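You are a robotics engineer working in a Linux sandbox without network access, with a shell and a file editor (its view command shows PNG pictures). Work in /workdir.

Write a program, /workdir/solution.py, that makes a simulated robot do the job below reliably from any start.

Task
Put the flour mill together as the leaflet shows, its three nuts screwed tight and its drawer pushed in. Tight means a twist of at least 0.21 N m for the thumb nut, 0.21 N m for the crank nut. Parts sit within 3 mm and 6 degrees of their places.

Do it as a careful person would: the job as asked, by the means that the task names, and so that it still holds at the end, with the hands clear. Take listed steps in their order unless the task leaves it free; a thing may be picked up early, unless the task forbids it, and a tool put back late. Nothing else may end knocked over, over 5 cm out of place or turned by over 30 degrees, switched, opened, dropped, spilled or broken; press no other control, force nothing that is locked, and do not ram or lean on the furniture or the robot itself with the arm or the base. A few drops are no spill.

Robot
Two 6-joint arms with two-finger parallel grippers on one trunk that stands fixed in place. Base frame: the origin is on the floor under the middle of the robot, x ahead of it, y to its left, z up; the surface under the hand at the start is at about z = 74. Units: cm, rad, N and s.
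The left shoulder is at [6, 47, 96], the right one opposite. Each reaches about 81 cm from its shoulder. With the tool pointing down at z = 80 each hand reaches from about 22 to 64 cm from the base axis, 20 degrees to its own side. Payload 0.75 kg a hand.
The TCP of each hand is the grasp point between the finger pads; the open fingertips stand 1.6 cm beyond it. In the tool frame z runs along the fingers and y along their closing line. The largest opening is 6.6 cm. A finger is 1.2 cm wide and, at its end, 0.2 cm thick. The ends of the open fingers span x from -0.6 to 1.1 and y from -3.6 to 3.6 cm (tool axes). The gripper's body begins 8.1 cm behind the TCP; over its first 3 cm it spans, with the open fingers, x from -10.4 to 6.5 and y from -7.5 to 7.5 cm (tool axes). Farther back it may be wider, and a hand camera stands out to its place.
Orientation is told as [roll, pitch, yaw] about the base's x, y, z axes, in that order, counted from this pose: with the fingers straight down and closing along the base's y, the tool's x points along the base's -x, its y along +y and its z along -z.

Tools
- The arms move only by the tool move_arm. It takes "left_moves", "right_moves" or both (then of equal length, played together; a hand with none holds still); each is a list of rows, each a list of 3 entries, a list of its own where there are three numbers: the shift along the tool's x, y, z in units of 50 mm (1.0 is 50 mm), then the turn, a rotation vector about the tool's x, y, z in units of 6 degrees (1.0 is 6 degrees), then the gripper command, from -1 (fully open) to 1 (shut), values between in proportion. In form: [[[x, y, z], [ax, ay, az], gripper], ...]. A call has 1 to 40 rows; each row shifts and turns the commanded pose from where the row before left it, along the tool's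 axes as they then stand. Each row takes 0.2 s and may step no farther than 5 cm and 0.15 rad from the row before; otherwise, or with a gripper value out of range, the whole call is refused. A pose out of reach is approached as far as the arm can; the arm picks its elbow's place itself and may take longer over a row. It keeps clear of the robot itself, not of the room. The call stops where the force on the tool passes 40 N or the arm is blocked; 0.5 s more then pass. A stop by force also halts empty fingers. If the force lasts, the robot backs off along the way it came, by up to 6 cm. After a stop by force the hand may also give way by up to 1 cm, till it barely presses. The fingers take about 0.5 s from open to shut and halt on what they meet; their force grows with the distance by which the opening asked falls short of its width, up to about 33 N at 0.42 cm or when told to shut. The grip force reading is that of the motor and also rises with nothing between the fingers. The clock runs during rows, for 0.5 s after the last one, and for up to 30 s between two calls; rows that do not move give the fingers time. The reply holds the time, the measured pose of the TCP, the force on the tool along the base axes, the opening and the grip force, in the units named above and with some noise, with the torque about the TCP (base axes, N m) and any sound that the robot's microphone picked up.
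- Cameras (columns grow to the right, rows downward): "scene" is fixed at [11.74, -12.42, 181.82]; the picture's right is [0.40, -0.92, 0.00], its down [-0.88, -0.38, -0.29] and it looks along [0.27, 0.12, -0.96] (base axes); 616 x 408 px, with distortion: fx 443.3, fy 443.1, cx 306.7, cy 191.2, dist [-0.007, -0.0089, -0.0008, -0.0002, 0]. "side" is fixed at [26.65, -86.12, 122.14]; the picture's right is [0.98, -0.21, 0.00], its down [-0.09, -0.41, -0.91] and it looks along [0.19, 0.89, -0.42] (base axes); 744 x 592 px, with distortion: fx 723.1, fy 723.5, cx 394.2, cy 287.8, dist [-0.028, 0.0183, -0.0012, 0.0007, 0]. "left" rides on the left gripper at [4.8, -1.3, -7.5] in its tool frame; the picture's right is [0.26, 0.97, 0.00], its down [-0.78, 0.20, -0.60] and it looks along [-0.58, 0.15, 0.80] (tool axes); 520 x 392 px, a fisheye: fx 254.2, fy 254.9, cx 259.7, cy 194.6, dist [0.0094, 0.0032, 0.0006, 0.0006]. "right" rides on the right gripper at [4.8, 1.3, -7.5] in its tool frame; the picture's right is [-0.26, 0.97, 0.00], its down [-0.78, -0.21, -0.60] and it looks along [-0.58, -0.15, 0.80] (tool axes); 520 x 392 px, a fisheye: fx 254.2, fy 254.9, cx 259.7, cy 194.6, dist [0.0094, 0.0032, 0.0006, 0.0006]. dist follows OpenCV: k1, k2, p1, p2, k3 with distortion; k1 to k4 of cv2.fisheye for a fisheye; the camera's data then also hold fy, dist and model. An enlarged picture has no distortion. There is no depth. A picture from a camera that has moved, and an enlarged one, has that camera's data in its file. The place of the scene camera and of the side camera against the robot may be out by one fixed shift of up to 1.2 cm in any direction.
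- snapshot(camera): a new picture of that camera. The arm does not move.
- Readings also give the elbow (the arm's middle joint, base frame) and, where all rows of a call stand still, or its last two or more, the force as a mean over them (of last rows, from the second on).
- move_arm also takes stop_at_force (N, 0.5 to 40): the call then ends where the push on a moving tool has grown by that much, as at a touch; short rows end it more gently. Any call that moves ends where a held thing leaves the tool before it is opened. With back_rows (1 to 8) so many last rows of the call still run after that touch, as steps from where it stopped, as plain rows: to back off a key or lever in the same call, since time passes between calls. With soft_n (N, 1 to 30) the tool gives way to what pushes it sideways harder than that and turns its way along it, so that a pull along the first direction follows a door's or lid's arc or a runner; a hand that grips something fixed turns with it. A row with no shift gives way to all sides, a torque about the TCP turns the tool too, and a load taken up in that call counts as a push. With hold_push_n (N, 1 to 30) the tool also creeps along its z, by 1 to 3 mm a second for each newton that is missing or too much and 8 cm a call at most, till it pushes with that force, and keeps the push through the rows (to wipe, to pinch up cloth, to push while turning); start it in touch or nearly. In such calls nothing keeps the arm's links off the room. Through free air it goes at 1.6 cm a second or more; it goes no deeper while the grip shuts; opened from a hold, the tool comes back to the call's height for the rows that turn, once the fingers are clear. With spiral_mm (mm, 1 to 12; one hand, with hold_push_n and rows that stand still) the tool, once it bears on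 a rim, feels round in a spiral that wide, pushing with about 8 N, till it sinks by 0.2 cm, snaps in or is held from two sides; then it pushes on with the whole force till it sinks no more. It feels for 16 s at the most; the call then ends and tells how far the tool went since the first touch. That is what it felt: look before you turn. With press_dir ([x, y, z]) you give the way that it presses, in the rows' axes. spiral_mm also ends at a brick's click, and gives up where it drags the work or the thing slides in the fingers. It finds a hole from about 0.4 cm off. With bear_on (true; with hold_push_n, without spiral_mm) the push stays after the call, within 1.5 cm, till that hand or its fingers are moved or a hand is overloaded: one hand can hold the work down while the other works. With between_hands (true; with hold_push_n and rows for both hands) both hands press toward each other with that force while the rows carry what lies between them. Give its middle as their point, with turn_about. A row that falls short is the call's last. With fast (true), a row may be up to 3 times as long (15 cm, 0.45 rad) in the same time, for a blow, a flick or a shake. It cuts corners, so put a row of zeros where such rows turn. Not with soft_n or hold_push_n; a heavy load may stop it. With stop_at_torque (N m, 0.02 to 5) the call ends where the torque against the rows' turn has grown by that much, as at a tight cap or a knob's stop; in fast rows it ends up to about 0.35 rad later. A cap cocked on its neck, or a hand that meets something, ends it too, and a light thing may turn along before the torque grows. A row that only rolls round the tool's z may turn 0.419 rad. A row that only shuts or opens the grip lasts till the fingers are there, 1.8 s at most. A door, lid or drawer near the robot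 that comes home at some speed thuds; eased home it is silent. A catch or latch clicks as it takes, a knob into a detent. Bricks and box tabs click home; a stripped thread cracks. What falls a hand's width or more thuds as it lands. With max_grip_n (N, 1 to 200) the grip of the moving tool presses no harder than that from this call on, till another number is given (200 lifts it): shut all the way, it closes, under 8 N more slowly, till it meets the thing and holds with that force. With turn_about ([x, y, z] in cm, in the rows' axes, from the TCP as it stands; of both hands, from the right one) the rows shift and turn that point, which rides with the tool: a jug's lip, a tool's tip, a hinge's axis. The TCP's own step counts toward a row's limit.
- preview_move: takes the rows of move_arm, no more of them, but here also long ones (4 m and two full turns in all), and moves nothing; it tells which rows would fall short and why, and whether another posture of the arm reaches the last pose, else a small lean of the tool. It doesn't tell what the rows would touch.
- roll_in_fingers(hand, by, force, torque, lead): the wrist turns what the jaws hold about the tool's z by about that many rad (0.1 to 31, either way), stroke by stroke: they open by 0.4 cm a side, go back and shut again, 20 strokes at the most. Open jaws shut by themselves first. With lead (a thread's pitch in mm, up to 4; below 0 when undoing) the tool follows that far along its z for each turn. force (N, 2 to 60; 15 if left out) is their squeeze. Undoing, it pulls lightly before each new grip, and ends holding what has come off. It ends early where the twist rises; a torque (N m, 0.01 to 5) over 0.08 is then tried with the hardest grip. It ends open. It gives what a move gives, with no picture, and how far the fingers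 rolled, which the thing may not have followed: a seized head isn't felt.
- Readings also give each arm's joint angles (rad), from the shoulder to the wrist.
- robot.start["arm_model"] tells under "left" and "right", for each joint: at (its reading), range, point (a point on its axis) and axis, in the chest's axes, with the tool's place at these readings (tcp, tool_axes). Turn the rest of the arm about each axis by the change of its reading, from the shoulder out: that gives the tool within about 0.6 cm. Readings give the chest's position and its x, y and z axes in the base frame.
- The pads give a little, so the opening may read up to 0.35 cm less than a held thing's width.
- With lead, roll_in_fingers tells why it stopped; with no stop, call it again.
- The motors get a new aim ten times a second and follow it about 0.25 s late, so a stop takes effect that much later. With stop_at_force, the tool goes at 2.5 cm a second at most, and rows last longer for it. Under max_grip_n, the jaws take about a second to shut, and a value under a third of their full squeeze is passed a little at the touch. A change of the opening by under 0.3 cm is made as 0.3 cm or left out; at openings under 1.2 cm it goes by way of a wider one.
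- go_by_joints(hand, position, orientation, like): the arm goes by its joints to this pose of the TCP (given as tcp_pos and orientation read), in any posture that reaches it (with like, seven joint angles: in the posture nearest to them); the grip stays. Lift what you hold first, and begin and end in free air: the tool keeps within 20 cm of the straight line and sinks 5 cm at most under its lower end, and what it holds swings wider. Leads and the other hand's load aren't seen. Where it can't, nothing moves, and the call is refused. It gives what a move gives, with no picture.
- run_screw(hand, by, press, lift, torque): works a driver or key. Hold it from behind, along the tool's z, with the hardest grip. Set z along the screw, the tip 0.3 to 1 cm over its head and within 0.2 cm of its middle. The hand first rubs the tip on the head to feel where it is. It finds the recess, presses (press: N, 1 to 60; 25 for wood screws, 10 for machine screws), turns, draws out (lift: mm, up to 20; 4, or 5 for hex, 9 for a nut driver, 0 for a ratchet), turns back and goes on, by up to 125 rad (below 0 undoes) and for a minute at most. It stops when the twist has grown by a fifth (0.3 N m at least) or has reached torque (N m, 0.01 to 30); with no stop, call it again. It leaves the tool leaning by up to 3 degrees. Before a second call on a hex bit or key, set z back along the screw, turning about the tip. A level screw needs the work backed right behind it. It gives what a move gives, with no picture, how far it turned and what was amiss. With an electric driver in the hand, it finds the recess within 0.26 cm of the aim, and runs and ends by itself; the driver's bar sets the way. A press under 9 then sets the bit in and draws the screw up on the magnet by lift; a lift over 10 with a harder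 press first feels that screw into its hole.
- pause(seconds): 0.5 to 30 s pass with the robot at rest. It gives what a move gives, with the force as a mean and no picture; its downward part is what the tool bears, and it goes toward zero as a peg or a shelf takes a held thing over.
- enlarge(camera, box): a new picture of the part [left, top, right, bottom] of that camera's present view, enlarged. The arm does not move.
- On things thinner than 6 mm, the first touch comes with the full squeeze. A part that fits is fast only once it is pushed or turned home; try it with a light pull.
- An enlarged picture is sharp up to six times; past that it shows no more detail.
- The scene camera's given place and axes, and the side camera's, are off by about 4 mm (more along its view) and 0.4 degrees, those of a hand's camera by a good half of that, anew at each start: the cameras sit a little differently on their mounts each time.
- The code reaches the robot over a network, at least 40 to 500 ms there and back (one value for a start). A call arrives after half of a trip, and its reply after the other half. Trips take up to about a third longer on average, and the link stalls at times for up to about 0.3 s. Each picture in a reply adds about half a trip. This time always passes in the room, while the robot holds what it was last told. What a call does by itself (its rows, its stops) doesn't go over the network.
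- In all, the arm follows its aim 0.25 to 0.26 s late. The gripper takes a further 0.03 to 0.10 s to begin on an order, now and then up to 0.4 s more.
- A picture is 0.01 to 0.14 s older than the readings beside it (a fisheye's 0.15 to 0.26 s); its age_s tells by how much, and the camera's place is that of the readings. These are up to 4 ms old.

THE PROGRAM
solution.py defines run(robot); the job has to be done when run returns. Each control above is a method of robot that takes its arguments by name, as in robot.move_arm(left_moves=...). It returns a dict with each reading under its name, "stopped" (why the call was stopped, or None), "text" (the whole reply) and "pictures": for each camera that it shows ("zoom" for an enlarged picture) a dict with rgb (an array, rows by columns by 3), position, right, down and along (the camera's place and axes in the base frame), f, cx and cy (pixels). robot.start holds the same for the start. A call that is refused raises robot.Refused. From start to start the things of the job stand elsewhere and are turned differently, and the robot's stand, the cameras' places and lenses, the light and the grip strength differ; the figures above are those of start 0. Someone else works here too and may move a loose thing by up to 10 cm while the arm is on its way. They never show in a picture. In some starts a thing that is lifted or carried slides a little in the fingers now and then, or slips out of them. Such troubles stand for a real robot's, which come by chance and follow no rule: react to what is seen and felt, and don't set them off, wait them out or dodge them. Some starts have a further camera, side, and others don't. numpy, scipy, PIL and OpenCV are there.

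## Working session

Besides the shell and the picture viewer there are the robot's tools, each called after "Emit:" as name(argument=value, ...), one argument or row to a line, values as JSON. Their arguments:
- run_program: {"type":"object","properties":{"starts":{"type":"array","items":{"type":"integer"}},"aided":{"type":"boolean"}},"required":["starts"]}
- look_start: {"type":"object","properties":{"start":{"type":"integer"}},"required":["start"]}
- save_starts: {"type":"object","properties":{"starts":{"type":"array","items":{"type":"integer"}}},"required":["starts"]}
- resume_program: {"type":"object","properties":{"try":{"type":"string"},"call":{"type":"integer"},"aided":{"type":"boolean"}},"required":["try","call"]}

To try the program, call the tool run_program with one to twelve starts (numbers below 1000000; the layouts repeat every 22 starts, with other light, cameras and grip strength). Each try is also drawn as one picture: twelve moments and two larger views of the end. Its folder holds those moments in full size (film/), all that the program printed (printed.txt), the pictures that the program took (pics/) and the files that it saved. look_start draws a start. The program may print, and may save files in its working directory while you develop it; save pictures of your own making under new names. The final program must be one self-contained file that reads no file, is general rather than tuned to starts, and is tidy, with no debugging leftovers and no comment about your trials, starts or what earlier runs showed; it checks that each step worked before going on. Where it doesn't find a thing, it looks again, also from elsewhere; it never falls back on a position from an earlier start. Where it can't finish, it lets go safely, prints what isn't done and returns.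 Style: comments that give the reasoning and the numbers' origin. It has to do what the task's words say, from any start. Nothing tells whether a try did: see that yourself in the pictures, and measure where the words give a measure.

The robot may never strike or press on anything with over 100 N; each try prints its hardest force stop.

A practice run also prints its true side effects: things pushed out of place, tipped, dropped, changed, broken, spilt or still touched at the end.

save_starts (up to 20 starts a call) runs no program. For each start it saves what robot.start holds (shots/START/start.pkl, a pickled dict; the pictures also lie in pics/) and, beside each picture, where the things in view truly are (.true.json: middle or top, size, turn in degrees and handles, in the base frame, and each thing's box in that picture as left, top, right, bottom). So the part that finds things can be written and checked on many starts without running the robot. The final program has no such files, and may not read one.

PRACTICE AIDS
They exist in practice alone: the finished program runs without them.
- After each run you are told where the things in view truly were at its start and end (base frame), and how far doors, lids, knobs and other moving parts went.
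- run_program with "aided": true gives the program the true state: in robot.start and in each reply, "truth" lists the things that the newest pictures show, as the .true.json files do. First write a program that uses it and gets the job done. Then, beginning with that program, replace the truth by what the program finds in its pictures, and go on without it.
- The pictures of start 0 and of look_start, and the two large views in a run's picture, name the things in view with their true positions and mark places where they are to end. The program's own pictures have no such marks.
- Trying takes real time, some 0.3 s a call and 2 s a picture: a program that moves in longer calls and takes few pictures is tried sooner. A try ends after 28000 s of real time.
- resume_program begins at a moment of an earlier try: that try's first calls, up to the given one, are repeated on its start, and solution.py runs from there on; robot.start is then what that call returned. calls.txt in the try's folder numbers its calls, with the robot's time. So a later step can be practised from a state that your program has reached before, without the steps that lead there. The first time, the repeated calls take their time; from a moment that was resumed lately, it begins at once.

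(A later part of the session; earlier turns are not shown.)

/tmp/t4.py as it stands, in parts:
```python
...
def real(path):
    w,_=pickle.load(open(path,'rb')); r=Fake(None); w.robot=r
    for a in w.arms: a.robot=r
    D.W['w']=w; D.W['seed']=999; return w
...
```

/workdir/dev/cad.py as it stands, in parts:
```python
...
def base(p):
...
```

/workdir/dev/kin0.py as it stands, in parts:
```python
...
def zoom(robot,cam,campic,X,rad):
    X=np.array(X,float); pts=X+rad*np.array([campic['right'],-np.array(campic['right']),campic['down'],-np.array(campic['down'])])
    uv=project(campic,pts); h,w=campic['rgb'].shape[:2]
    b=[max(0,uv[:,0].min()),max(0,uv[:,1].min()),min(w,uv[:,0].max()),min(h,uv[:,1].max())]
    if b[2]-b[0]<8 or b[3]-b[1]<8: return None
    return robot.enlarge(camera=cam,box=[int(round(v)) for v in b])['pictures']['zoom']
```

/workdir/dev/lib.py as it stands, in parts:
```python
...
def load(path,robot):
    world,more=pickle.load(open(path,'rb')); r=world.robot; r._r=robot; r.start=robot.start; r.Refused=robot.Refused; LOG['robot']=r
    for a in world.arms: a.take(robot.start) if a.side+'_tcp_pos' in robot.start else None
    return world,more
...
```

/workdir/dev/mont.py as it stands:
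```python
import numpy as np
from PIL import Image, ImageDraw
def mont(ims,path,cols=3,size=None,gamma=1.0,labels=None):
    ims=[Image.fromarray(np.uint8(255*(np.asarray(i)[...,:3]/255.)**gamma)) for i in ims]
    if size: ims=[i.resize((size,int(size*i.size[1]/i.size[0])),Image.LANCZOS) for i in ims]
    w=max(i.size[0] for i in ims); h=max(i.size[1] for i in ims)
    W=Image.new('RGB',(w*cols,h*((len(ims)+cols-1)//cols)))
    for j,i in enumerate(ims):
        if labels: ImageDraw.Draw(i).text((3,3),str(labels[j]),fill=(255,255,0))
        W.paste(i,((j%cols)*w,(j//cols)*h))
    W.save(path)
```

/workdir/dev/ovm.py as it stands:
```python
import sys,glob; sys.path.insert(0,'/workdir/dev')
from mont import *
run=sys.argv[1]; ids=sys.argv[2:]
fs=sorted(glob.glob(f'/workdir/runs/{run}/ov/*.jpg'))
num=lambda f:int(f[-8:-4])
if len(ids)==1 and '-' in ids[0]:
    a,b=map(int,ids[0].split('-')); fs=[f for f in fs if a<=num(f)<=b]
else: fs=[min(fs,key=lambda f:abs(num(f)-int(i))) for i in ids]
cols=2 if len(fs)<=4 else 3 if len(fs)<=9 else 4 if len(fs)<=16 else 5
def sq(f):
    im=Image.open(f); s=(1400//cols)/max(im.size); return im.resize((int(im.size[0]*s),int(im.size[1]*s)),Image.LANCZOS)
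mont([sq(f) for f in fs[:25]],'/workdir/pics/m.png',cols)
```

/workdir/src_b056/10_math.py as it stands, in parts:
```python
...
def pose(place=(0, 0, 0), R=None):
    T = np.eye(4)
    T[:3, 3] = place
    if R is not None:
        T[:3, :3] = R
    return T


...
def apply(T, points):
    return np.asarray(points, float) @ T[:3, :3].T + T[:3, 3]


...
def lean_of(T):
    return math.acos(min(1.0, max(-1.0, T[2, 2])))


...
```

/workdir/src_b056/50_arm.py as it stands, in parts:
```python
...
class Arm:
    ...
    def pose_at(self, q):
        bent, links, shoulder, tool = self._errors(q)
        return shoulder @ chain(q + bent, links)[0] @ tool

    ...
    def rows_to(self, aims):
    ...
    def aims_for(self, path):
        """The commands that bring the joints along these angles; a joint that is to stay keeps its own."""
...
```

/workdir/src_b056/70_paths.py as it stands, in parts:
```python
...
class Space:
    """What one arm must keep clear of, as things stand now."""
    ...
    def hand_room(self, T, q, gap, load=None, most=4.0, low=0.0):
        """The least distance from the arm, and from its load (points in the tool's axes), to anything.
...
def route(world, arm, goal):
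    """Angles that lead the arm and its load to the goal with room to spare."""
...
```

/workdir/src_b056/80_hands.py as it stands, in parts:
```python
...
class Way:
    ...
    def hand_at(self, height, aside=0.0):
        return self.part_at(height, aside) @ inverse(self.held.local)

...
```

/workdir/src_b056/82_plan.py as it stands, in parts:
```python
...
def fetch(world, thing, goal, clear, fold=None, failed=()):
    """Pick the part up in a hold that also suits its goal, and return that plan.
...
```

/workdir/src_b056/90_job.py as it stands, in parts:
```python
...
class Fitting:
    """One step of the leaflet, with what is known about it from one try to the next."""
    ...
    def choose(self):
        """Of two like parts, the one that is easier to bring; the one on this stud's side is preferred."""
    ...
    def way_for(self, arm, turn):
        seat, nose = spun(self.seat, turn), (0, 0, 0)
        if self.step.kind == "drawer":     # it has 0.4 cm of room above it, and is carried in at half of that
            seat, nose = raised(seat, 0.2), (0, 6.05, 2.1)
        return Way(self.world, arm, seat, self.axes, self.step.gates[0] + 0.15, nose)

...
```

View /workdir/pics/m.png

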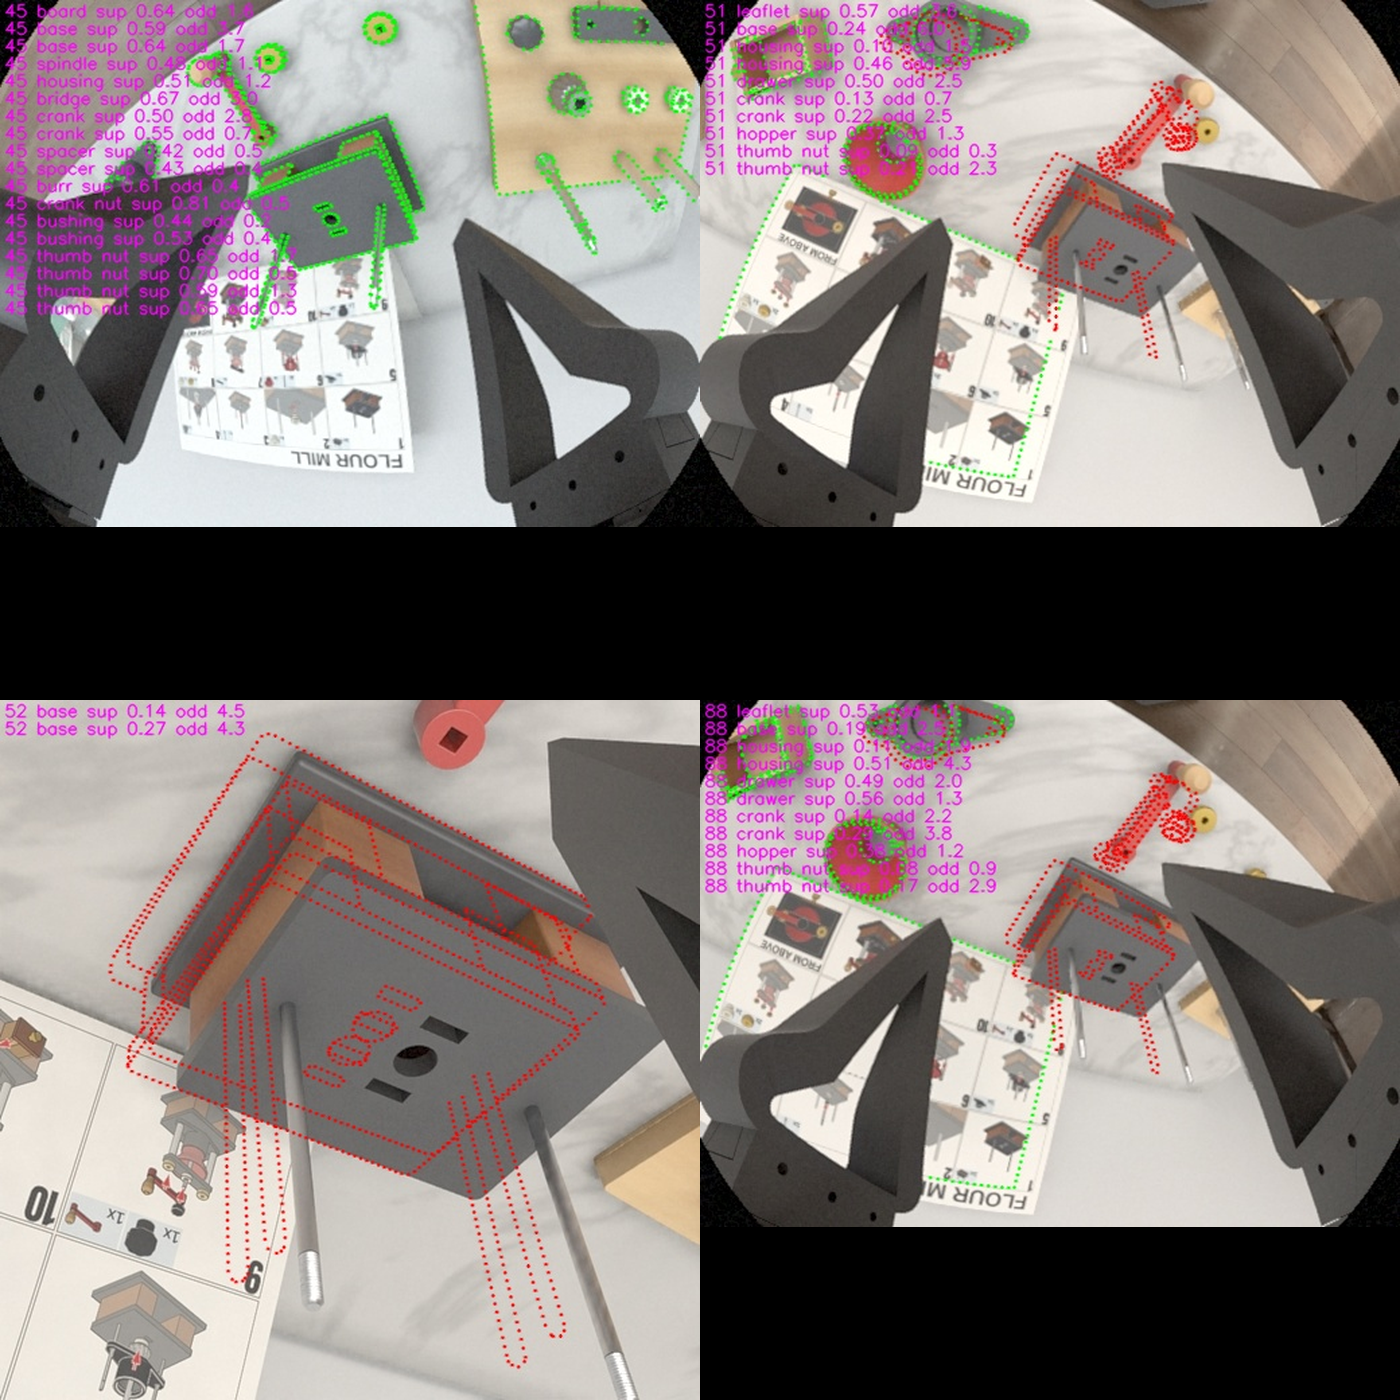

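```bash
cd /workdir && awk '/second thumb nut/{f=1} f' runs/056_start124/log.txt | cut -c1-230 | head -120; sed -n '655,700p' runs/056_start124/calls.txt | cut -c1-200
```

```text
##### second thumb nut clock 1044.2 cpu 107
== saved 655 second_thumb_nut clock 1044.2
  take thumb nut right (0,35 toll 0.0) -0.45 315 165
   fit 661 mill      ri f 254 sup 0.50 odd 3.0 n  208 d [ 1.1  1.2 -0.5  0.  -0.2  0.5] 0.11s
   fit 661 thumb nut ri f 254 sup 0.61 odd 2.2 n  174 d [-1.2  0.5 -0.3  0.1  0.  -0.3] 0.02s
   fit 662 thumb nut ri f1160 sup 0.70 odd 3.3 n  320 d [-0.4  0.3  0.6 -0.1 -0.1  0.2] 0.06s
   fit 665 thumb nut ri f1189 sup 0.75 odd 1.4 n  406 d [-0.4 -0.   0.4 -0.  -0.  -0.1] 0.06s
   fit 671 thumb nut ri f 944 sup 0.74 odd 1.8 n  367 d [ 1.4 -1.6  0.5 -0.6 -0.3  0.5] 0.06s
!! the right arm was stopped: stopped in row 20 (right hand): the held thing left the tool; the commanded pose is now the measured one call 673 clock 1078.5
      truth: thumb nut [31.6, 1.4, 0.8] yaw -16.0 tilt 180
second thumb nut: the right arm was stopped: stopped in row 20 (right hand): the held thing left the tool; the commanded pose is now the measured one; trying again
   fit 677 mill      ri f 765 sup 0.52 odd 2.8 n  338 d [-1.6  0.4  0.  -0.2 -0.   0.4] 0.11s
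   fit 677 thumb nut ri f 765 sup 0.19 odd 1.4 n   53 d [ 0.3 -0.6  1.3  1.3 -0.2  0.2] 0.02s
   fit 678 mill      ri f 715 sup 0.50 odd 1.4 n  343 d [-0.4  0.2 -0.2  0.   0.1  0.1] 0.07s
   fit 678 thumb nut ri f 715 sup 0.19 odd 2.6 n   86 d [ 2.   1.2  1.3 -1.1  2.4 -0.2] 0.03s
   fit 679 mill      si f4849 sup 0.55 odd 4.7 n  454 d [-0.7 -1.4 -0.2  0.1 -0.   0.1] 0.13s
   fit 679 thumb nut si f4849 sup 0.10 odd 0.7 n  179 d [-0.2  0.5  0.3  1.1  0.1  0. ] 0.03s
   fit 679 thumb nut si f4849 sup 0.35 odd 2.9 n  112 d [  0.3   3.7 -12.8   1.   11.   -0.1] 0.04s
   fit 680 mill      si f4803 sup 0.58 odd 0.8 n  484 d [ 0.  0.  0. -0. -0.  0.] 0.10s
   fit 680 thumb nut si f4803 sup 0.09 odd 2.0 n  177 d [ 0.2  2.1  0.9  1.   0.2 -0.2] 0.08s
   fit 680 thumb nut si f4803 sup 0.24 odd 4.6 n  140 d [  3.1  11.  -15.8   1.4  21.1   1.7] 0.04s
   fit 681 mill      sc f3477 sup 0.67 odd 3.5 n  460 d [-1.   0.3  0.3  0.1 -0.1  0. ] 0.15s
   fit 682 mill      sc f3482 sup 0.67 odd 1.4 n  462 d [ 0.   0.1  0.2  0.  -0.  -0. ] 0.10s
   fit 685 mill      sc f3286 sup 0.69 odd 0.8 n  633 d [ 0.  0.  0.  0. -0. -0.] 0.13s
   fit 686 board     sc f1889 sup 0.61 odd 1.8 n  564 d [-0.2 -0.  -0.   0.   0.  -0. ] 0.04s
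   fit 686 board     sc f1889 sup 0.67 odd 0.6 n  564 d [-1.  -0.   0.3 -0.  -0.  -0. ] 0.04s
   fit 687 leaflet   sc f1722 sup 0.78 odd 2.7 n 1019 d [ 0.2 -0.1  0.3 -0.1 -0.   0. ] 0.05s
   fit 688 drawer    sc f3469 sup 0.65 odd 2.4 n 1039 d [ 1.1 -2.  -0.5 -0.1  0.1  0.2] 0.08s
   fit 689 crank     sc f3473 sup 0.65 odd 0.5 n  491 d [ 0.   0.  -0.1 -0.  -0.  -0. ] 0.03s
   fit 690 crank nut sc f3477 sup 0.77 odd 0.2 n   96 d [ 0.  0. -0.  0.  0.  0.] 0.02s
   fit 692 thumb nut sc f3473 sup 0.48 odd 2.2 n  170 d [-3.6 -0.5  3.8 -8.   3.7  0.3] 0.03s
    guess thumb nut [62.18 18.04 77.4 ] -161 90 score 0.124 merit 0.48 colour 0.25 n 170
   fit 693 thumb nut sc f3455 sup 0.41 odd 4.2 n  112 d [  0.2   0.  -17.4  -6.1  -7.2  -0.1] 0.03s
    guess thumb nut [ 55.88 -68.19  75.4 ] 88 90 score 0.115 merit 0.39 colour 0.06 n 112
   fit 694 thumb nut sc f3473 sup 0.29 odd 3.3 n  111 d [ 4.3  0.8 11.7  6.4  6.1 -0. ] 0.04s
    guess thumb nut [62.17 18.11 77.4 ] -73 90 score 0.113 merit 0.29 colour 0.17 n 111
   fit 695 thumb nut sc f3473 sup 0.30 odd 2.0 n  120 d [ 7.7  2.5  2.6  5.2 -0.1 -0. ] 0.02s
    guess thumb nut [63.28 18.96 75.4 ] -73 90 score 0.106 merit 0.30 colour 0.20 n 120
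   fit 696 thumb nut sc f3460 sup 0.42 odd 3.0 n  136 d [-1.5  1.3  0.8  1.  11.8  0.2] 0.03s
    guess thumb nut [ 54.57 -67.51  75.4 ] -73 90 score 0.106 merit 0.42 colour 0.34 n 136
   fit 697 thumb nut sc f3473 sup 0.40 odd 1.5 n  134 d [ 1.9  1.7  3.   5.7 -0.2 -0.1] 0.04s
    guess thumb nut [59.68 35.91 77.4 ] -73 90 score 0.099 merit 0.40 colour 0.20 n 134
   fit 698 thumb nut sc f3477 sup 0.31 odd 1.5 n  175 d [ 1.4 -0.9  0.1 -2.   5.7 -0.3] 0.03s
    guess thumb nut [39.95 35.6  77.4 ] 110 90 score 0.098 merit 0.31 colour 0.37 n 175
   fit 699 thumb nut sc f3469 sup 0.20 odd 2.2 n  114 d [-4.3 -1.2  3.6  8.5 -0.3  0. ] 0.03s
    guess thumb nut [58.95 39.   77.4 ] -73 90 score 0.096 merit 0.20 colour 0.13 n 114
   fit 700 thumb nut sc f3477 sup 0.43 odd 1.0 n  112 d [-0.2  0.8  0.8  1.8  3.3 -0.1] 0.03s
    guess thumb nut [41.63 26.85 77.4 ] 110 90 score 0.094 merit 0.43 colour 0.34 n 112
   fit 701 thumb nut sc f3482 sup 0.14 odd 1.8 n  115 d [ 3.6  0.3  3.2 -6.7  0.   0. ] 0.03s
    guess thumb nut [44.24 19.85 77.4 ] -139 90 score 0.094 merit 0.14 colour 0.24 n 115
   fit 705 board     le f 254 sup 0.79 odd 0.8 n  194 d [-0.1 -0.4  0.4  0.  -0.   0.1] 0.05s
   fit 705 mill      le f 254 sup 0.27 odd 0.7 n  206 d [ 0.3  0.4 -0.5  0.1  0.   0. ] 0.07s
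   fit 708 thumb nut le f1291 sup 0.19 odd 5.4 n  154 d [ -6.9  16.2   2.4 -19.8  -2.6   0.3] 0.04s
    guess thumb nut [62.62 17.75 77.4 ] -164 98 score 0.000 merit 0.13 colour 0.01 n 154
!! the thumb nut is not where it seemed to be call 708 clock 1107.4
      truth: mill parts board [51.2, 27.1, 76.0] yaw -79.0 tilt 0
second thumb nut: the thumb nut is not where it seemed to be; trying again
   fit 709 mill      si f4849 sup 0.57 odd 1.4 n  562 d [ 0.5 -0.2  0.1 -0.   0.  -0. ] 0.09s
   fit 709 thumb nut si f4849 sup 0.16 odd 0.4 n  179 d [-0.1 -0.3  0.2 -0.5  0.4  0.1] 0.08s
   fit 709 thumb nut si f4849 sup 0.35 odd 3.3 n  151 d [  1.5  10.2 -12.2  -1.3   8.4   2.9] 0.04s
   fit 710 mill      si f4849 sup 0.57 odd 1.2 n  614 d [ 0.3 -0.1  0.1 -0.   0.  -0. ] 0.11s
   fit 710 thumb nut si f4849 sup 0.15 odd 0.9 n  180 d [ 0.1 -0.8  0.8 -0.1 -0.4  0.2] 0.08s
   fit 710 thumb nut si f4849 sup 0.37 odd 3.9 n  165 d [ -1.3  15.9 -11.5   0.4   6.2  -5.1] 0.04s
   fit 711 mill      sc f3482 sup 0.71 odd 0.8 n  619 d [ 0.  0.  0.  0. -0. -0.] 0.14s
   fit 711 thumb nut sc f3482 sup 0.23 odd 0.6 n  239 d [ 0.1 -0.7 -0.1  0.3  0.1 -0.1] 0.06s
   fit 711 thumb nut sc f3482 sup 0.28 odd 3.3 n  255 d [ -6.5  -3.2   0.4 -12.1  21.7   2.8] 0.04s
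   fit 712 mill      sc f3482 sup 0.71 odd 0.7 n  618 d [ 0.  0.  0.  0. -0. -0.] 0.13s
   fit 712 thumb nut sc f3482 sup 0.19 odd 1.5 n  235 d [ 0.6 -1.7 -0.1 -0.1 -0.5  0.2] 0.05s
   fit 712 thumb nut sc f3482 sup 0.28 odd 3.2 n  256 d [ -6.   -3.4  -1.4 -13.   19.7  -2.1] 0.04s
   fit 715 mill      sc f3286 sup 0.70 odd 0.5 n  636 d [ 0.  0.  0.  0. -0. -0.] 0.10s
   fit 716 board     sc f1889 sup 0.65 odd 0.4 n  564 d [-0.   0.   0.2 -0.  -0.  -0. ] 0.04s
   fit 717 leaflet   sc f1722 sup 0.80 odd 1.6 n 1019 d [ 0.1 -0.   0.2 -0.  -0.   0. ] 0.05s
   fit 718 drawer    sc f3469 sup 0.65 odd 0.8 n 1039 d [ 0.   0.  -0.3 -0.   0.   0. ] 0.05s
   fit 719 crank     sc f3473 sup 0.65 odd 0.3 n  491 d [ 0.   0.  -0.1 -0.  -0.  -0. ] 0.03s
   fit 720 crank nut sc f3477 sup 0.77 odd 0.1 n   95 d [ 0.  0. -0.  0.  0.  0.] 0.02s
   fit 722 thumb nut sc f3473 sup 0.47 odd 2.2 n  171 d [-3.6 -0.4  3.6 -7.9  3.8  0.1] 0.03s
    guess thumb nut [62.18 18.04 77.4 ] -161 90 score 0.122 merit 0.47 colour 0.25 n 171
   fit 723 thumb nut sc f3473 sup 0.27 odd 3.2 n  170 d [ 4.1  2.6 11.9  5.5  6.2  0.1] 0.03s
    guess thumb nut [62.16 18.11 77.4 ] -73 90 score 0.115 merit 0.27 colour 0.21 n 170
   fit 724 thumb nut sc f3455 sup 0.40 odd 4.2 n  112 d [  0.3   0.1 -17.4  -6.1  -7.1  -0.1] 0.03s
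    guess thumb nut [ 55.88 -68.2   75.4 ] 88 90 score 0.109 merit 0.38 colour 0.06 n 112
   fit 725 thumb nut sc f3460 sup 0.42 odd 3.0 n  137 d [-0.4  1.9  0.1  1.1 11.7  1.4] 0.03s
    guess thumb nut [ 54.63 -67.27  75.4 ] -73 90 score 0.108 merit 0.42 colour 0.33 n 137
   fit 726 thumb nut sc f3469 sup 0.29 odd 1.4 n  117 d [ 0.6  0.8  2.2  5.5 -1.6  0.2] 0.03s
    guess thumb nut [63.28 18.96 75.4 ] -73 90 score 0.103 merit 0.29 colour 0.21 n 117
   fit 727 thumb nut sc f3477 sup 0.30 odd 2.2 n  176 d [ 1.1 -2.2 -0.6 -6.6  6.5  0. ] 0.03s
    guess thumb nut [39.95 35.6  77.4 ] 110 90 score 0.103 merit 0.30 colour 0.38 n 176
   fit 728 thumb nut sc f3473 sup 0.42 odd 1.7 n  172 d [ 0.1  1.9  3.1  7.  -0.2 -0. ] 0.04s
    guess thumb nut [59.67 35.92 77.4 ] -73 90 score 0.099 merit 0.42 colour 0.16 n 172
   fit 729 thumb nut sc f3482 sup 0.21 odd 2.7 n  103 d [  3.6  -0.3   1.9 -11.6   1.2  -0.2] 0.04s
    guess thumb nut [44.24 19.85 77.4 ] -139 90 score 0.097 merit 0.21 colour 0.29 n 103
   fit 730 thumb nut sc f3473 sup 0.29 odd 2.8 n  128 d [-7.8 -1.  10.7  3.7 -1.3 -0. ] 0.03s
    guess thumb nut [58.29 38.41 77.4 ] -73 90 score 0.095 merit 0.29 colour 0.22 n 128
   fit 731 thumb nut sc f3482 sup 0.13 odd 1.4 n  153 d [-2.8  0.8  1.  -3.5 -4.1  0.2] 0.03s
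    guess thumb nut [47.04 20.06 77.4 ] 177 90 score 0.094 merit 0.13 colour 0.27 n 153
!! no hand can get at the thumb nut call 731 clock 1117.6
second thumb nut: no hand can get at the thumb nut; trying again
!! no hand can get at the thumb nut call 731 clock 1117.6
second thumb nut: no hand can get at the thumb nut; trying again
!! no hand can get at the thumb nut call 731 clock 1117.6
second thumb nut: no hand can get at the thumb nut; trying again
!! no hand can get at the thumb nut call 731 clock 1117.6
second thumb nut: no hand can get at the thumb nut; trying again
!! no hand can get at the thumb nut call 731 clock 1117.6
second thumb nut: no hand can get at the thumb nut; trying again
!! no hand can get at the thumb nut call 731 clock 1117.6
Stopped: no hand can get at the thumb nut. Not done: second thumb nut, crank, crank nut, drawer.
calls 731 clock 1117.6 cpu 135
655 1044.4 s enlarge
656 1051.2 s move_arm
657 1052.5 s move_arm
658 1058.0 s move_arm
659 1059.2 s pause
660 1060.3 s pause
661 1060.5 s snapshot
662 1061.1 s enlarge
663 1063.0 s move_arm
664 1064.2 s pause
665 1064.4 s enlarge
666 1065.9 s move_arm
667 1067.0 s move_arm
668 1068.3 s move_arm
669 1070.2 s move_arm
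670 1071.4 s pause
671 1071.6 s enlarge
672 1077.5 s move_arm
673 1078.5 s go_by_joints
674 1079.6 s move_arm
675 1081.1 s move_arm
676 1082.3 s pause
677 1082.5 s enlarge
678 1083.1 s enlarge
679 1083.7 s enlarge
680 1084.3 s enlarge
681 1084.9 s enlarge
682 1085.5 s enlarge
683 1090.5 s move_arm
684 1091.7 s pause
685 1091.9 s enlarge
686 1092.3 s enlarge
687 1092.7 s enlarge
688 1093.0 s enlarge
689 1093.5 s enlarge
690 1093.9 s enlarge
691 1094.2 s snapshot
692 1096.6 s enlarge
693 1096.9 s enlarge
694 1097.2 s enlarge
695 1097.6 s enlarge
696 1097.9 s enlarge
697 1098.3 s enlarge
698 1098.6 s enlarge
699 1099.0 s enlarge
700 1099.3 s enlarge
```

```bash
cd /workdir && grep -h -B6 'left the tool' runs/0{49,50,53,56}_*/log.txt | grep -E '^!!|take' | sed 's/the held thing left the tool.*call/LEFT call/' | cut -c1-130; cat src/30_vision.py | sed -n '1,193p' | grep -n 'def \|class '; sed -n '/^class Mesh/,/^def /p' src/20_mesh.py
```

```text
!! the left arm was stopped: stopped in row 5 (left hand): LEFT call 471 clock 697.4
!! the left arm was stopped: stopped in row 6 (left hand): LEFT call 500 clock 730.7
!! the left arm was stopped: stopped in row 3 (left hand): LEFT call 469 clock 799.9
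  take thumb nut left (0, 35) -0.36 225 60
!! the left arm was stopped: stopped in row 5 (left hand): LEFT call 536 clock 725.3
  take thumb nut right (0, 35) -0.44 315 165
!! the right arm was stopped: stopped in row 5 (right hand): LEFT call 598 clock 803.2
!! the right arm was stopped: stopped in row 5 (right hand): LEFT call 318 clock 503.4
!! the right arm was stopped: stopped in row 22 (right hand): LEFT call 419 clock 631.5
!! the left arm was stopped: stopped in row 1 (left hand): LEFT call 762 clock 1210.8
!! the left arm was stopped: stopped in row 6 (left hand): LEFT call 772 clock 1227.5
!! the left arm was stopped: stopped in row 5 (left hand): LEFT call 626 clock 1038.1
!! the left arm was stopped: stopped in row 5 (left hand): LEFT call 640 clock 1061.1
!! the left arm was stopped: stopped in row 5 (left hand): LEFT call 652 clock 1082.8
!! the right arm was stopped: stopped in row 5 (right hand): LEFT call 908 clock 1538.2
  take bridge left (0,35 toll 0.0) -1.28 180 0
!! the left arm was stopped: stopped in row 5 (left hand): LEFT call 514 clock 671.6
!! the right arm was stopped: stopped in row 4 (right hand): LEFT call 839 clock 1188.9
!! the left arm was stopped: stopped in row 3 (left hand): LEFT call 798 clock 1104.2
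!! the right arm was stopped: stopped in row 4 (right hand): LEFT call 1087 clock 1564.5
  take crank right (0,30 toll 0.0) -0.44 0 0
!! the right arm was stopped: stopped in row 6 (right hand): LEFT call 1105 clock 1588.9
!! the left arm was stopped: stopped in row 4 (left hand): LEFT call 619 clock 936.4
!! the left arm was stopped: stopped in row 7 (left hand): LEFT call 211 clock 302.6
!! the right arm was stopped: stopped in row 4 (right hand): LEFT call 767 clock 1174.8
!! the right arm was stopped: stopped in row 5 (right hand): LEFT call 855 clock 1341.5
  take thumb nut right (0,35 toll 0.0) -0.45 315 165
!! the right arm was stopped: stopped in row 20 (right hand): LEFT call 673 clock 1078.5
!! the right arm was stopped: stopped in row 5 (right hand): LEFT call 186 clock 274.4
!! the left arm was stopped: stopped in row 5 (left hand): LEFT call 828 clock 1192.3
  take crank right (180,22 toll 0.3) -1.33 0 0
!! the right arm was stopped: stopped in row 5 (right hand): LEFT call 1140 clock 1634.0
!! the right arm was stopped: stopped in row 5 (right hand): LEFT call 286 clock 488.3
6:class Picture:
9:    def __init__(self, data):
21:    def project(self, points):
39:    def ray(self, pixels):
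52:    def holds(self, pixels, margin=3):
58:    def blurred(self, sigma):
63:    def fields(self, shrink):
82:    def edges_across(self, pixels, normals, reach):
102:def hidden(points, triangles, slack=0.12):
126:def outline(picture, mesh, T, screens=None, spacing=6.0, most=700, margin=3):
153:def in_picture(picture, T, points, directions):
160:def slide(layers, pixels, reach, shrink):
172:def slide_scores(picture, pixels, normals, reach, shrink):
179:def pixel_slopes(picture, T, points, normals):
188:def snap(offsets, clearness, moved, sigma):
class Mesh:
    """Triangles, and edges with the normals of the two faces that meet there."""

    def __init__(self):
        self.triangles = np.zeros((0, 3, 3))
        self.edges = np.zeros((0, 4, 3))   # start, end, normal, normal
        self.crease = np.zeros(0, bool)    # shows also where it is not part of the outline

    def _add_edges(self, a, b, n0, n1, crease):
        keep = np.linalg.norm(a - b, axis=-1) > 1e-6
        self.edges = np.concatenate([self.edges, np.stack([a, b, n0, n1], -2)[keep]])
        self.crease = np.concatenate([self.crease, np.broadcast_to(crease, keep.shape)[keep]])

    def loft(self, rings, place=None, creases=True, edges=True):
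        """A skin over counter-clockwise rings, listed from the underside up and over the top."""
        P = np.array(rings, float)
        if place is not None:
            P = apply(place, P)
        Q = np.roll(P, -1, 1)
        normal = unit(np.cross(Q[1:] - P[:-1], P[1:] - Q[:-1]))
        new = np.concatenate([np.stack([P[:-1], Q[:-1], Q[1:]], 2).reshape(-1, 3, 3),
                              np.stack([P[:-1], Q[1:], P[1:]], 2).reshape(-1, 3, 3)])
        area = np.linalg.norm(np.cross(new[:, 1] - new[:, 0], new[:, 2] - new[:, 0]), axis=1)
        self.triangles = np.concatenate([self.triangles, new[area > 1e-8]])
        if edges:
            for a, b, n0, n1 in ((P[1:-1], Q[1:-1], normal[:-1], normal[1:]),
                                 (P[:-1], P[1:], np.roll(normal, 1, 1), normal)):
                sharp = (n0 * n1).sum(-1) < math.cos(32 * DEG)
                self._add_edges(a, b, n0, n1, sharp & creases)
        return self

    def lathe(self, profile, x=0.0, y=0.0, n=32, **how):
        """A turned part from its (radius, height) profile."""
        return self.loft([at_height(circle(r, x, y, n), z) for r, z in profile], **how)

    def prism(self, outline, low, high, bevel=0.0, **how):
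        middle = outline.mean(0) + 0 * outline
        levels = [(outline, low), (outline, high)]
        if bevel:
            along = unit(np.roll(outline, -1, 0) - np.roll(outline, 1, 0))
            inner = outline - bevel * np.c_[along[:, 1], -along[:, 0]]
            levels = [(inner, low), (outline, low + bevel), (outline, high - bevel), (inner, high)]
        return self.loft([at_height(*level) for level in [(middle, low)] + levels + [(middle, high)]], **how)

    def lines(self, starts, ends, normal):
        """Edges that lie in a face with this normal."""
        normal = np.tile(np.asarray(normal, float), (len(starts), 1))
        self._add_edges(np.asarray(starts, float), np.asarray(ends, float), normal, normal, True)
        return self

    def mark(self, outline, z):
        """The rim of a hole in a face that looks up."""
        rim = at_height(outline, z)
        return self.lines(rim, np.roll(rim, -1, 0), UP)

    def hull(self, points):
        """A convex lump that only hides things."""
        points = np.asarray(points, float)
        shell = ConvexHull(points)
        new = points[shell.simplices]
        inward = (np.cross(new[:, 1] - new[:, 0], new[:, 2] - new[:, 0]) * shell.equations[:, :3]).sum(1) < 0
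        new[inward] = new[inward][:, ::-1]
        self.triangles = np.concatenate([self.triangles, new])
        return self

    def joined(self, other, T):
        """A new mesh of this one and of another that has the pose T in its axes."""
        mesh = Mesh()
        mesh.triangles = np.concatenate([self.triangles, apply(T, other.triangles)])
        edges = np.concatenate([apply(T, other.edges[:, :2]), other.edges[:, 2:] @ T[:3, :3].T], 1)
        mesh.edges, mesh.crease = np.concatenate([self.edges, edges]), np.concatenate([self.crease, other.crease])
        return mesh

    def middle(self):
        return (self.triangles.min((0, 1)) + self.triangles.max((0, 1))) / 2

    def radius(self):
        return float(np.linalg.norm(self.triangles - self.middle, axis=-1).max())

    def cloud(self, spacing=0.6):
        """Points all over the surface, about this far apart."""
        points = []
        for a, b, c in self.triangles:
            n, m = (int(norm(side) / spacing * 1.5) + 2 for side in (b - a, c - a))
            u, v = (g.ravel() for g in np.meshgrid(np.linspace(0, 1, n), np.linspace(0, 1, m)))
            inside = u + v <= 1.001
            points.append(a + np.outer(u[inside], b - a) + np.outer(v[inside], c - a))
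        points = np.concatenate(points)
        return points[np.unique(np.round(points / spacing), axis=0, return_index=True)[1]]
grep: runs/049_*/log.txt: No such file or directory
```

```bash
cd /workdir && python3 dev/ovm.py 056_start124 661 665 671 677 679 681 && ls runs/056_start124/film && cat /tmp/t4.py | head -40
```

```text
00_0s.png
01_31s.png
02_85s.png
03_128s.png
04_181s.png
05_287s.png
06_408s.png
07_628s.png
08_737s.png
09_861s.png
10_1060s.png
11_1126s.png
import sys; sys.path.insert(0,'/workdir/dev')
from dry import *
import dry as D
def real(path):
    w,_=pickle.load(open(path,'rb')); r=Fake(None); w.robot=r
    for a in w.arms: a.robot=r
    D.W['w']=w; D.W['seed']=999; return w
if __name__=='__main__':
    w=real('runs/052_start88/state/0206_first_spacer.pkl')
    f=Fitting(w,STEPS[4]); f.thing=f.choose()
    arm,turn=fetch(w,f.thing,*f.course,f.fold); way=f.way_for(arm,turn)
    goal=way.hand_at(11.44+2.5); space=Space(w,arm); load=apply(arm.held.local,arm.held.cloud)
    print(arm.q, arm.need(goal), goal[:3,3], way.is_open(0,13.94))
    for T in (arm.pose,goal):
        print([(l,round(r,2)) for l,p,r in ways_out(arm,space,T,arm.gap,load)])
    try: route(w,arm,goal); print('ok')
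    except Trouble as e: print(e)
```

View /workdir/pics/m.png

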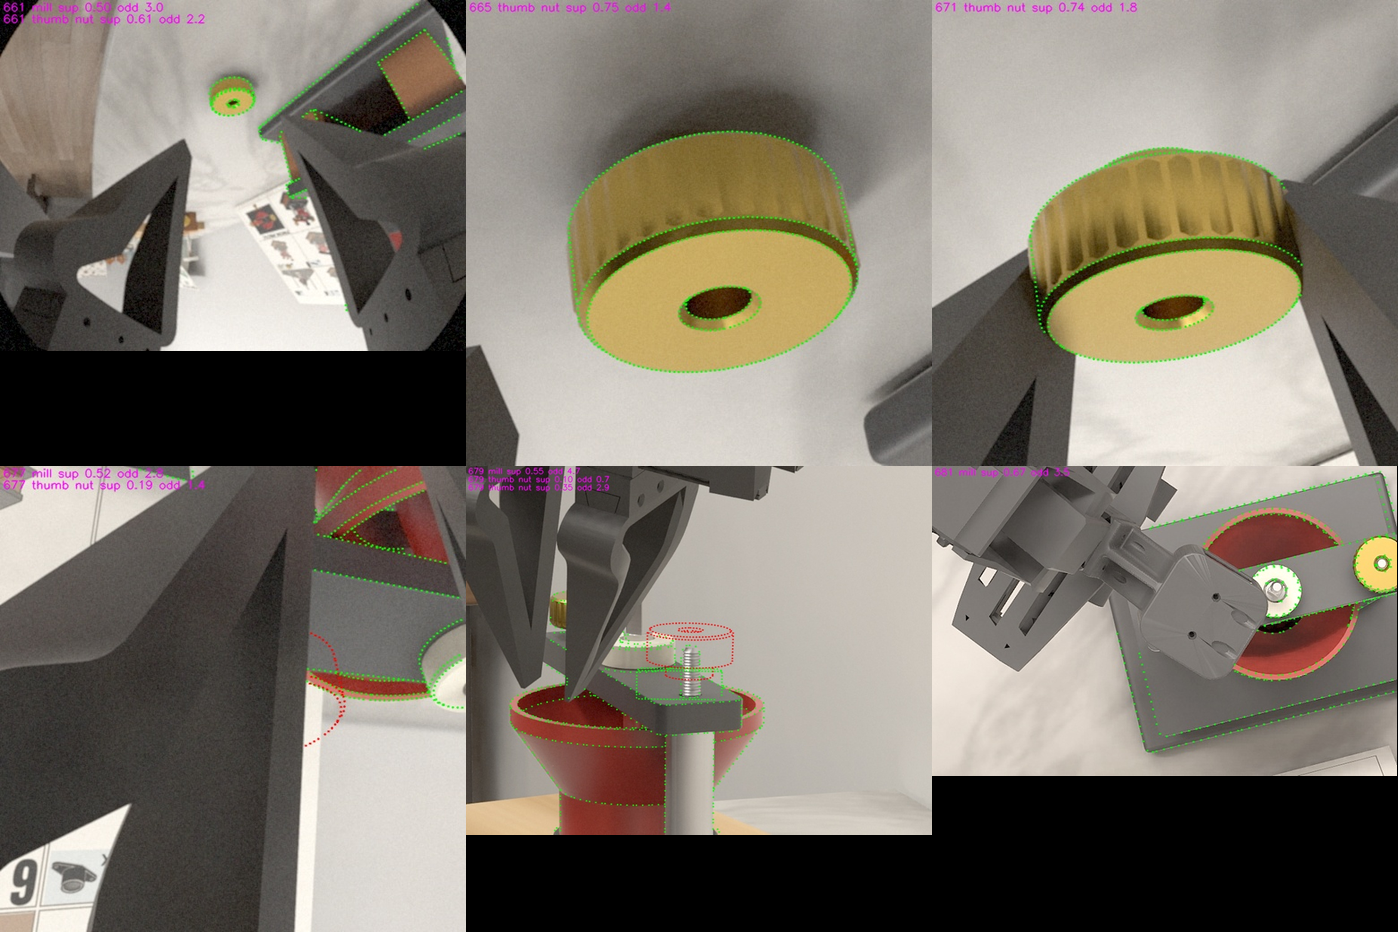

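```bash
cd /workdir && export OMP_NUM_THREADS=1 && cat > /tmp/t8.py <<'E'
import sys; sys.path.insert(0,'/tmp')
from t4 import *
import json,glob
w=real('runs/056_start124/state/0655_second_thumb_nut.pkl')
f=Fitting(w,STEPS[10]); f.thing=f.choose()
print('nut',f.thing.pose[:3,3],'base',w.base.pose[:3,3])
plan=fetch(w,f.thing,*f.course,f.fold); way=f.way_for(plan.arm,plan.there); arm=plan.arm
goal=way.hand_at(1.64+2.5); space=Space(w,arm); load=apply(arm.held.local,arm.held.cloud)
path=route(w,arm,goal)
prev=arm.q; rows=0
arm2=arm
for q in path:
    T=arm.pose_at(q); n=len(arm.rows_to(arm.aims_for([q]))); rows+=n
    print(rows,T[:3,3],'nut',apply(T,arm.held.local[:3,3]),'tilt %.0f'%(lean_of(T@arm.held.local)/DEG),'room %.1f'%space.hand_room(T,q,arm.gap,load),q)
for p in sorted(glob.glob('runs/056_start124/pics/*zoom.json')):
    k=int(p.split('/')[-1].split('_')[0])
    if 780<k<830:
        j=json.load(open(p)); print(k,np.round(j['position'],1),round(j['f']))
E
python3 /tmp/t8.py 2>&1 | tail -60; grep -l 'row 22' runs/05*/log.txt
```

```text
nut [33.22 -9.53 74.  ] base [44.51 -4.52 74.03]
     take thumb nut right (0,35 toll 0.0) -0.45 315 165 (1s)
1 [33.13 -9.44 81.18] nut [33.22 -9.53 79.  ] tilt 0 room 3.7 [ 1.19  0.94  1.21 -0.62  1.3   2.26]
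2 [33.13 -9.44 83.18] nut [33.22 -9.53 81.  ] tilt 0 room 3.9 [ 1.19  0.91  1.2  -0.61  1.33  2.23]
3 [33.39 -9.64 83.44] nut [33.32 -9.76 81.26] tilt 5 room 3.6 [ 1.17  0.89  1.21 -0.57  1.32  2.1 ]
4 [33.65 -9.82 83.73] nut [33.42 -9.94 81.57] tilt 9 room 3.3 [ 1.15  0.87  1.21 -0.52  1.3   1.97]
5 [33.91 -9.96 84.07] nut [ 33.54 -10.1   81.92] tilt 13 room 3.3 [ 1.12  0.85  1.22 -0.48  1.28  1.84]
6 [ 34.18 -10.07  84.45] nut [ 33.68 -10.23  82.33] tilt 16 room 3.3 [ 1.1   0.83  1.23 -0.43  1.27  1.72]
7 [ 34.46 -10.16  84.87] nut [ 33.85 -10.33  82.78] tilt 20 room 3.2 [ 1.07  0.81  1.23 -0.39  1.25  1.59]
8 [ 34.75 -10.23  85.34] nut [ 34.05 -10.41  83.28] tilt 23 room 3.0 [ 1.05  0.79  1.24 -0.35  1.23  1.46]
9 [ 35.06 -10.28  85.84] nut [ 34.27 -10.48  83.82] tilt 25 room 2.9 [ 1.02  0.77  1.25 -0.3   1.21  1.33]
10 [ 35.39 -10.31  86.4 ] nut [ 34.54 -10.53  84.4 ] tilt 27 room 2.7 [ 1.    0.75  1.25 -0.26  1.2   1.2 ]
11 [ 35.74 -10.34  87.  ] nut [ 34.84 -10.57  85.02] tilt 29 room 2.6 [ 0.98  0.73  1.26 -0.21  1.18  1.07]
12 [ 36.12 -10.36  87.64] nut [ 35.18 -10.6   85.68] tilt 30 room 2.6 [ 0.95  0.71  1.26 -0.17  1.16  0.94]
13 [ 36.52 -10.37  88.33] nut [ 35.56 -10.63  86.38] tilt 31 room 3.0 [ 0.93  0.69  1.27 -0.13  1.14  0.81]
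14 [ 36.94 -10.39  89.06] nut [ 35.98 -10.66  87.12] tilt 31 room 3.4 [ 0.9   0.67  1.28 -0.08  1.13  0.68]
15 [ 37.39 -10.42  89.84] nut [ 36.45 -10.69  87.89] tilt 30 room 3.5 [ 0.88  0.65  1.28 -0.04  1.11  0.55]
16 [ 37.87 -10.46  90.66] nut [ 36.95 -10.73  88.7 ] tilt 30 room 3.4 [0.86 0.63 1.29 0.01 1.09 0.42]
17 [ 38.38 -10.52  91.52] nut [ 37.49 -10.78  89.54] tilt 28 room 3.0 [0.83 0.61 1.3  0.05 1.08 0.29]
18 [ 38.9  -10.59  92.43] nut [ 38.08 -10.84  90.42] tilt 27 room 2.7 [0.81 0.59 1.3  0.09 1.06 0.16]
19 [ 39.46 -10.7   93.38] nut [ 38.7  -10.92  91.34] tilt 25 room 2.4 [0.78 0.57 1.31 0.14 1.04 0.03]
20 [ 40.03 -10.83  94.36] nut [ 39.35 -11.02  92.3 ] tilt 22 room 2.4 [ 0.76  0.55  1.31  0.18  1.02 -0.1 ]
21 [ 40.63 -10.99  95.38] nut [ 40.04 -11.15  93.29] tilt 19 room 2.6 [ 0.74  0.54  1.32  0.22  1.01 -0.23]
22 [ 41.25 -11.19  96.44] nut [ 40.76 -11.31  94.32] tilt 16 room 2.7 [ 0.71  0.52  1.33  0.27  0.99 -0.36]
23 [ 41.88 -11.43  97.53] nut [ 41.51 -11.49  95.38] tilt 12 room 3.1 [ 0.69  0.5   1.33  0.31  0.97 -0.49]
24 [ 42.52 -11.72  98.66] nut [ 42.28 -11.72  96.49] tilt 8 room 3.9 [ 0.66  0.48  1.34  0.36  0.95 -0.62]
25 [ 43.18 -12.05  99.81] nut [ 43.07 -11.99  97.63] tilt 4 room 4.0 [ 0.64  0.46  1.35  0.4   0.94 -0.75]
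26 [ 43.84 -12.43 101.  ] nut [ 43.88 -12.3   98.82] tilt 0 room 4.0 [ 0.61  0.44  1.35  0.44  0.92 -0.88]
27 [ 44.14 -11.32  99.36] nut [ 44.18 -11.19  97.18] tilt 0 room 4.0 [ 0.63  0.48  1.35  0.45  0.88 -0.88]
28 [ 44.44 -10.22  97.72] nut [ 44.48 -10.09  95.54] tilt 0 room 2.7 [ 0.65  0.52  1.34  0.46  0.84 -0.89]
781 [ 51.6  -9.6 224.7] 3460
782 [ 51.6  -9.6 224.7] 3469
783 [ 51.6  -9.6 224.7] 3478
784 [ 51.6  -9.6 224.7] 3473
785 [ 51.6  -9.6 224.7] 3482
786 [ 51.6  -9.6 224.7] 3473
787 [ 51.6  -9.6 224.7] 3482
runs/050_start82/log.txt
```

```bash
cd /workdir && grep -B14 -A22 'row 22' runs/050_start82/log.txt | cut -c1-150; grep -h -B12 'in row 1 (left hand): the held' runs/05*/log.txt | cut -c1-130 | tail -14
```

```text
      truth: cone burr [43.7, -10.7, 83.8] yaw 130.0 tilt 0
##### burr housing clock 594.7 cpu 115
== saved 400 burr_housing clock 594.7
  take housing right (270, 42) -1.97 180 180
   fit 404 leaflet   ri f 254 sup 0.69 odd 1.4 n   64 d [-0.2 -1.5 -2.1 -0.2 -0.1  0.1] 0.04s
   fit 404 mill      ri f 254 sup 0.46 odd 5.0 n  523 d [-2.2  2.   1.6 -0.6  0.1 -0.2] 0.05s
   fit 404 mill      ri f 254 sup 0.54 odd 2.6 n  512 d [-5.1  3.   1.3 -0.2  0.2 -0.5] 0.06s
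   fit 404 housing   ri f 254 sup 0.69 odd 4.7 n  531 d [-3.7 -0.  -0.3 -0.  -0.1  0.2] 0.02s
   fit 404 hopper    ri f 254 sup 0.58 odd 7.2 n  386 d [ 4.4 -0.9  1.2 -0.4 -0.1  0.4] 0.02s
   fit 404 thumb nut ri f 254 sup 0.21 odd 0.7 n   87 d [ 0.3 -0.4 -0.2 -0.  -0.   0. ] 0.01s
   fit 404 thumb nut ri f 254 sup 0.35 odd 1.5 n   86 d [ 4.1 -2.2 -0.1 -0.  -0.  -0.1] 0.01s
   fit 405 housing   ri f 363 sup 0.70 odd 2.1 n  669 d [ 0.1 -0.3  0.1 -0.2  0.  -0. ] 0.04s
   fit 408 housing   ri f 320 sup 0.66 odd 1.2 n  639 d [ 0.3  0.3  0.3 -0.1  0.  -0. ] 0.06s
   fit 417 housing   ri f 254 sup 0.64 odd 1.0 n  617 d [ 0.2 -0.9  0.7  0.6  0.  -0.2] 0.08s
!! the right arm was stopped: stopped in row 22 (right hand): the held thing left the tool; the commanded pose is now the measured one call 419 clock 
      truth: burr housing [36.9, -20.2, 77.0] yaw -36.0 tilt 17
      truth: thumb nut [44.1, -29.1, 1.0] yaw 61.0 tilt 16
      truth: flour mill leaflet [69.0, -28.9, 87.3] yaw -90.0 tilt 0
burr housing: the right arm was stopped: stopped in row 22 (right hand): the held thing left the tool; the commanded pose is now the measured one; try
   fit 423 housing   ri f 905 sup 0.16 odd 0.6 n  170 d [-0.5 -0.9  0.3 -0.1  0.2 -0.5] 0.05s
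   fit 424 housing   ri f 543 sup 0.12 odd 3.5 n  245 d [-4.3 -2.4  0.2  0.9  2.6  3.6] 0.05s
   fit 424 housing   ri f 543 sup 0.23 odd 2.8 n  171 d [ -4.5   7.2  -4.1 -17.5   1.2   3.2] 0.05s
   fit 425 housing   si f4621 sup 0.17 odd 4.7 n  281 d [ 6.6 -6.5 -4.1  8.4 -4.  -0.8] 0.05s
   fit 425 housing   si f4621 sup 0.26 odd 4.6 n  234 d [10.8 44.4  7.6  0.5 16.7  1.7] 0.06s
   fit 426 housing   si f4666 sup 0.30 odd 5.3 n  291 d [-28.8  23.4 -12.3  -0.9   7.3   0.8] 0.05s
   fit 427 housing   sc f2704 sup 0.16 odd 1.0 n  592 d [ 1.3 -0.1 -0.3 -0.3  0.5 -1. ] 0.10s
   fit 428 housing   sc f2426 sup 0.13 odd 2.9 n  612 d [-1.5  3.6  1.4  0.1 -1.  -0.1] 0.09s
   fit 428 housing   sc f2426 sup 0.18 odd 2.0 n  654 d [ 5.2  7.6 -0.9 -4.4  2.2 -6.3] 0.09s
   fit 431 mill      sc f1736 sup 0.61 odd 6.9 n  718 d [ 3.7 -4.9  0.1 -0.  -0.   0.7] 0.11s
   fit 432 board     sc f1135 sup 0.80 odd 0.5 n  525 d [-0.  -0.   0.1 -0.  -0.  -0. ] 0.04s
   fit 433 leaflet   sc f 915 sup 0.80 odd 0.8 n  820 d [ 0.   0.1  0.  -0.   0.  -0. ] 0.05s
   fit 434 drawer    sc f2775 sup 0.57 odd 0.5 n 1093 d [-0.1 -0.  -0.1  0.   0.  -0. ] 0.04s
   fit 435 crank     sc f2779 sup 0.61 odd 0.2 n  368 d [-0. -0. -0. -0.  0. -0.] 0.02s
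   fit 436 hopper    sc f2783 sup 0.32 odd 3.9 n  903 d [-3.  -0.2  0.1  0.   0.   0.9] 0.07s
   fit 436 hopper    sc f2783 sup 0.75 odd 1.9 n  898 d [-5.7  0.6  0.  -0.   0.  -0.1] 0.04s
   fit 437 bridge    sc f2775 sup 0.77 odd 0.3 n  564 d [-0.  0.  0.  0.  0. -0.] 0.03s
   fit 438 crank nut sc f2779 sup 0.63 odd 0.6 n   96 d [-0.3 -0.5  0.  -0.  -0.  -0.2] 0.04s
   fit 439 spacer    sc f2772 sup 0.49 odd 0.2 n   92 d [-0.  0. -0.  0.  0. -0.] 0.01s
   fit 440 spacer    sc f2765 sup 0.45 odd 0.3 n  113 d [-0.  0. -0.  0.  0. -0.] 0.01s
   fit 441 bushing   sc f2769 sup 0.49 odd 0.2 n  261 d [-0. -0.  0. -0.  0. -0.] 0.02s
   fit 442 thumb nut sc f2783 sup 0.10 odd 0.4 n  258 d [-0. -0.  0.  0.  0.  0.] 0.02s
   stroke h 0.00 gap 2.53 twist 0.02 tight 0.00
   stroke h 0.00 gap 2.53 twist 0.07 tight 0.00
   stroke h 0.00 gap 2.53 twist -0.01 tight 0.00
   fit 743 mill      le f 577 sup 0.49 odd 0.8 n  428 d [-0.   0.6 -0.4  0.1  0.  -0. ] 0.09s
   fit 743 thumb nut le f 577 sup 0.61 odd 3.1 n  220 d [ 0.3 -0.5  0.2  0.   0.  -4. ] 0.02s
   stroke h -0.02 gap 2.66 twist 0.12 tight 0.00
   stroke h -0.02 gap 2.53 twist 0.15 tight 0.00
   stroke h -0.02 gap 1.98 twist -0.09 tight 0.00
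   fit 754 mill      le f 596 sup 0.51 odd 2.2 n  363 d [-0.5  1.8 -1.   0.1  0.1  0.2] 0.07s
   fit 754 thumb nut le f 596 sup 0.52 odd 3.3 n  219 d [ 0.4 -0.6  0.7  0.1  0.1 -4.6] 0.02s
   stroke h -0.00 gap 2.43 twist 0.21 tight 0.04
   stroke h -0.00 gap 1.73 twist -0.11 tight 0.04
!! the left arm was stopped: stopped in row 1 (left hand): the held thing left the tool; the commanded pose is now the measured on
```

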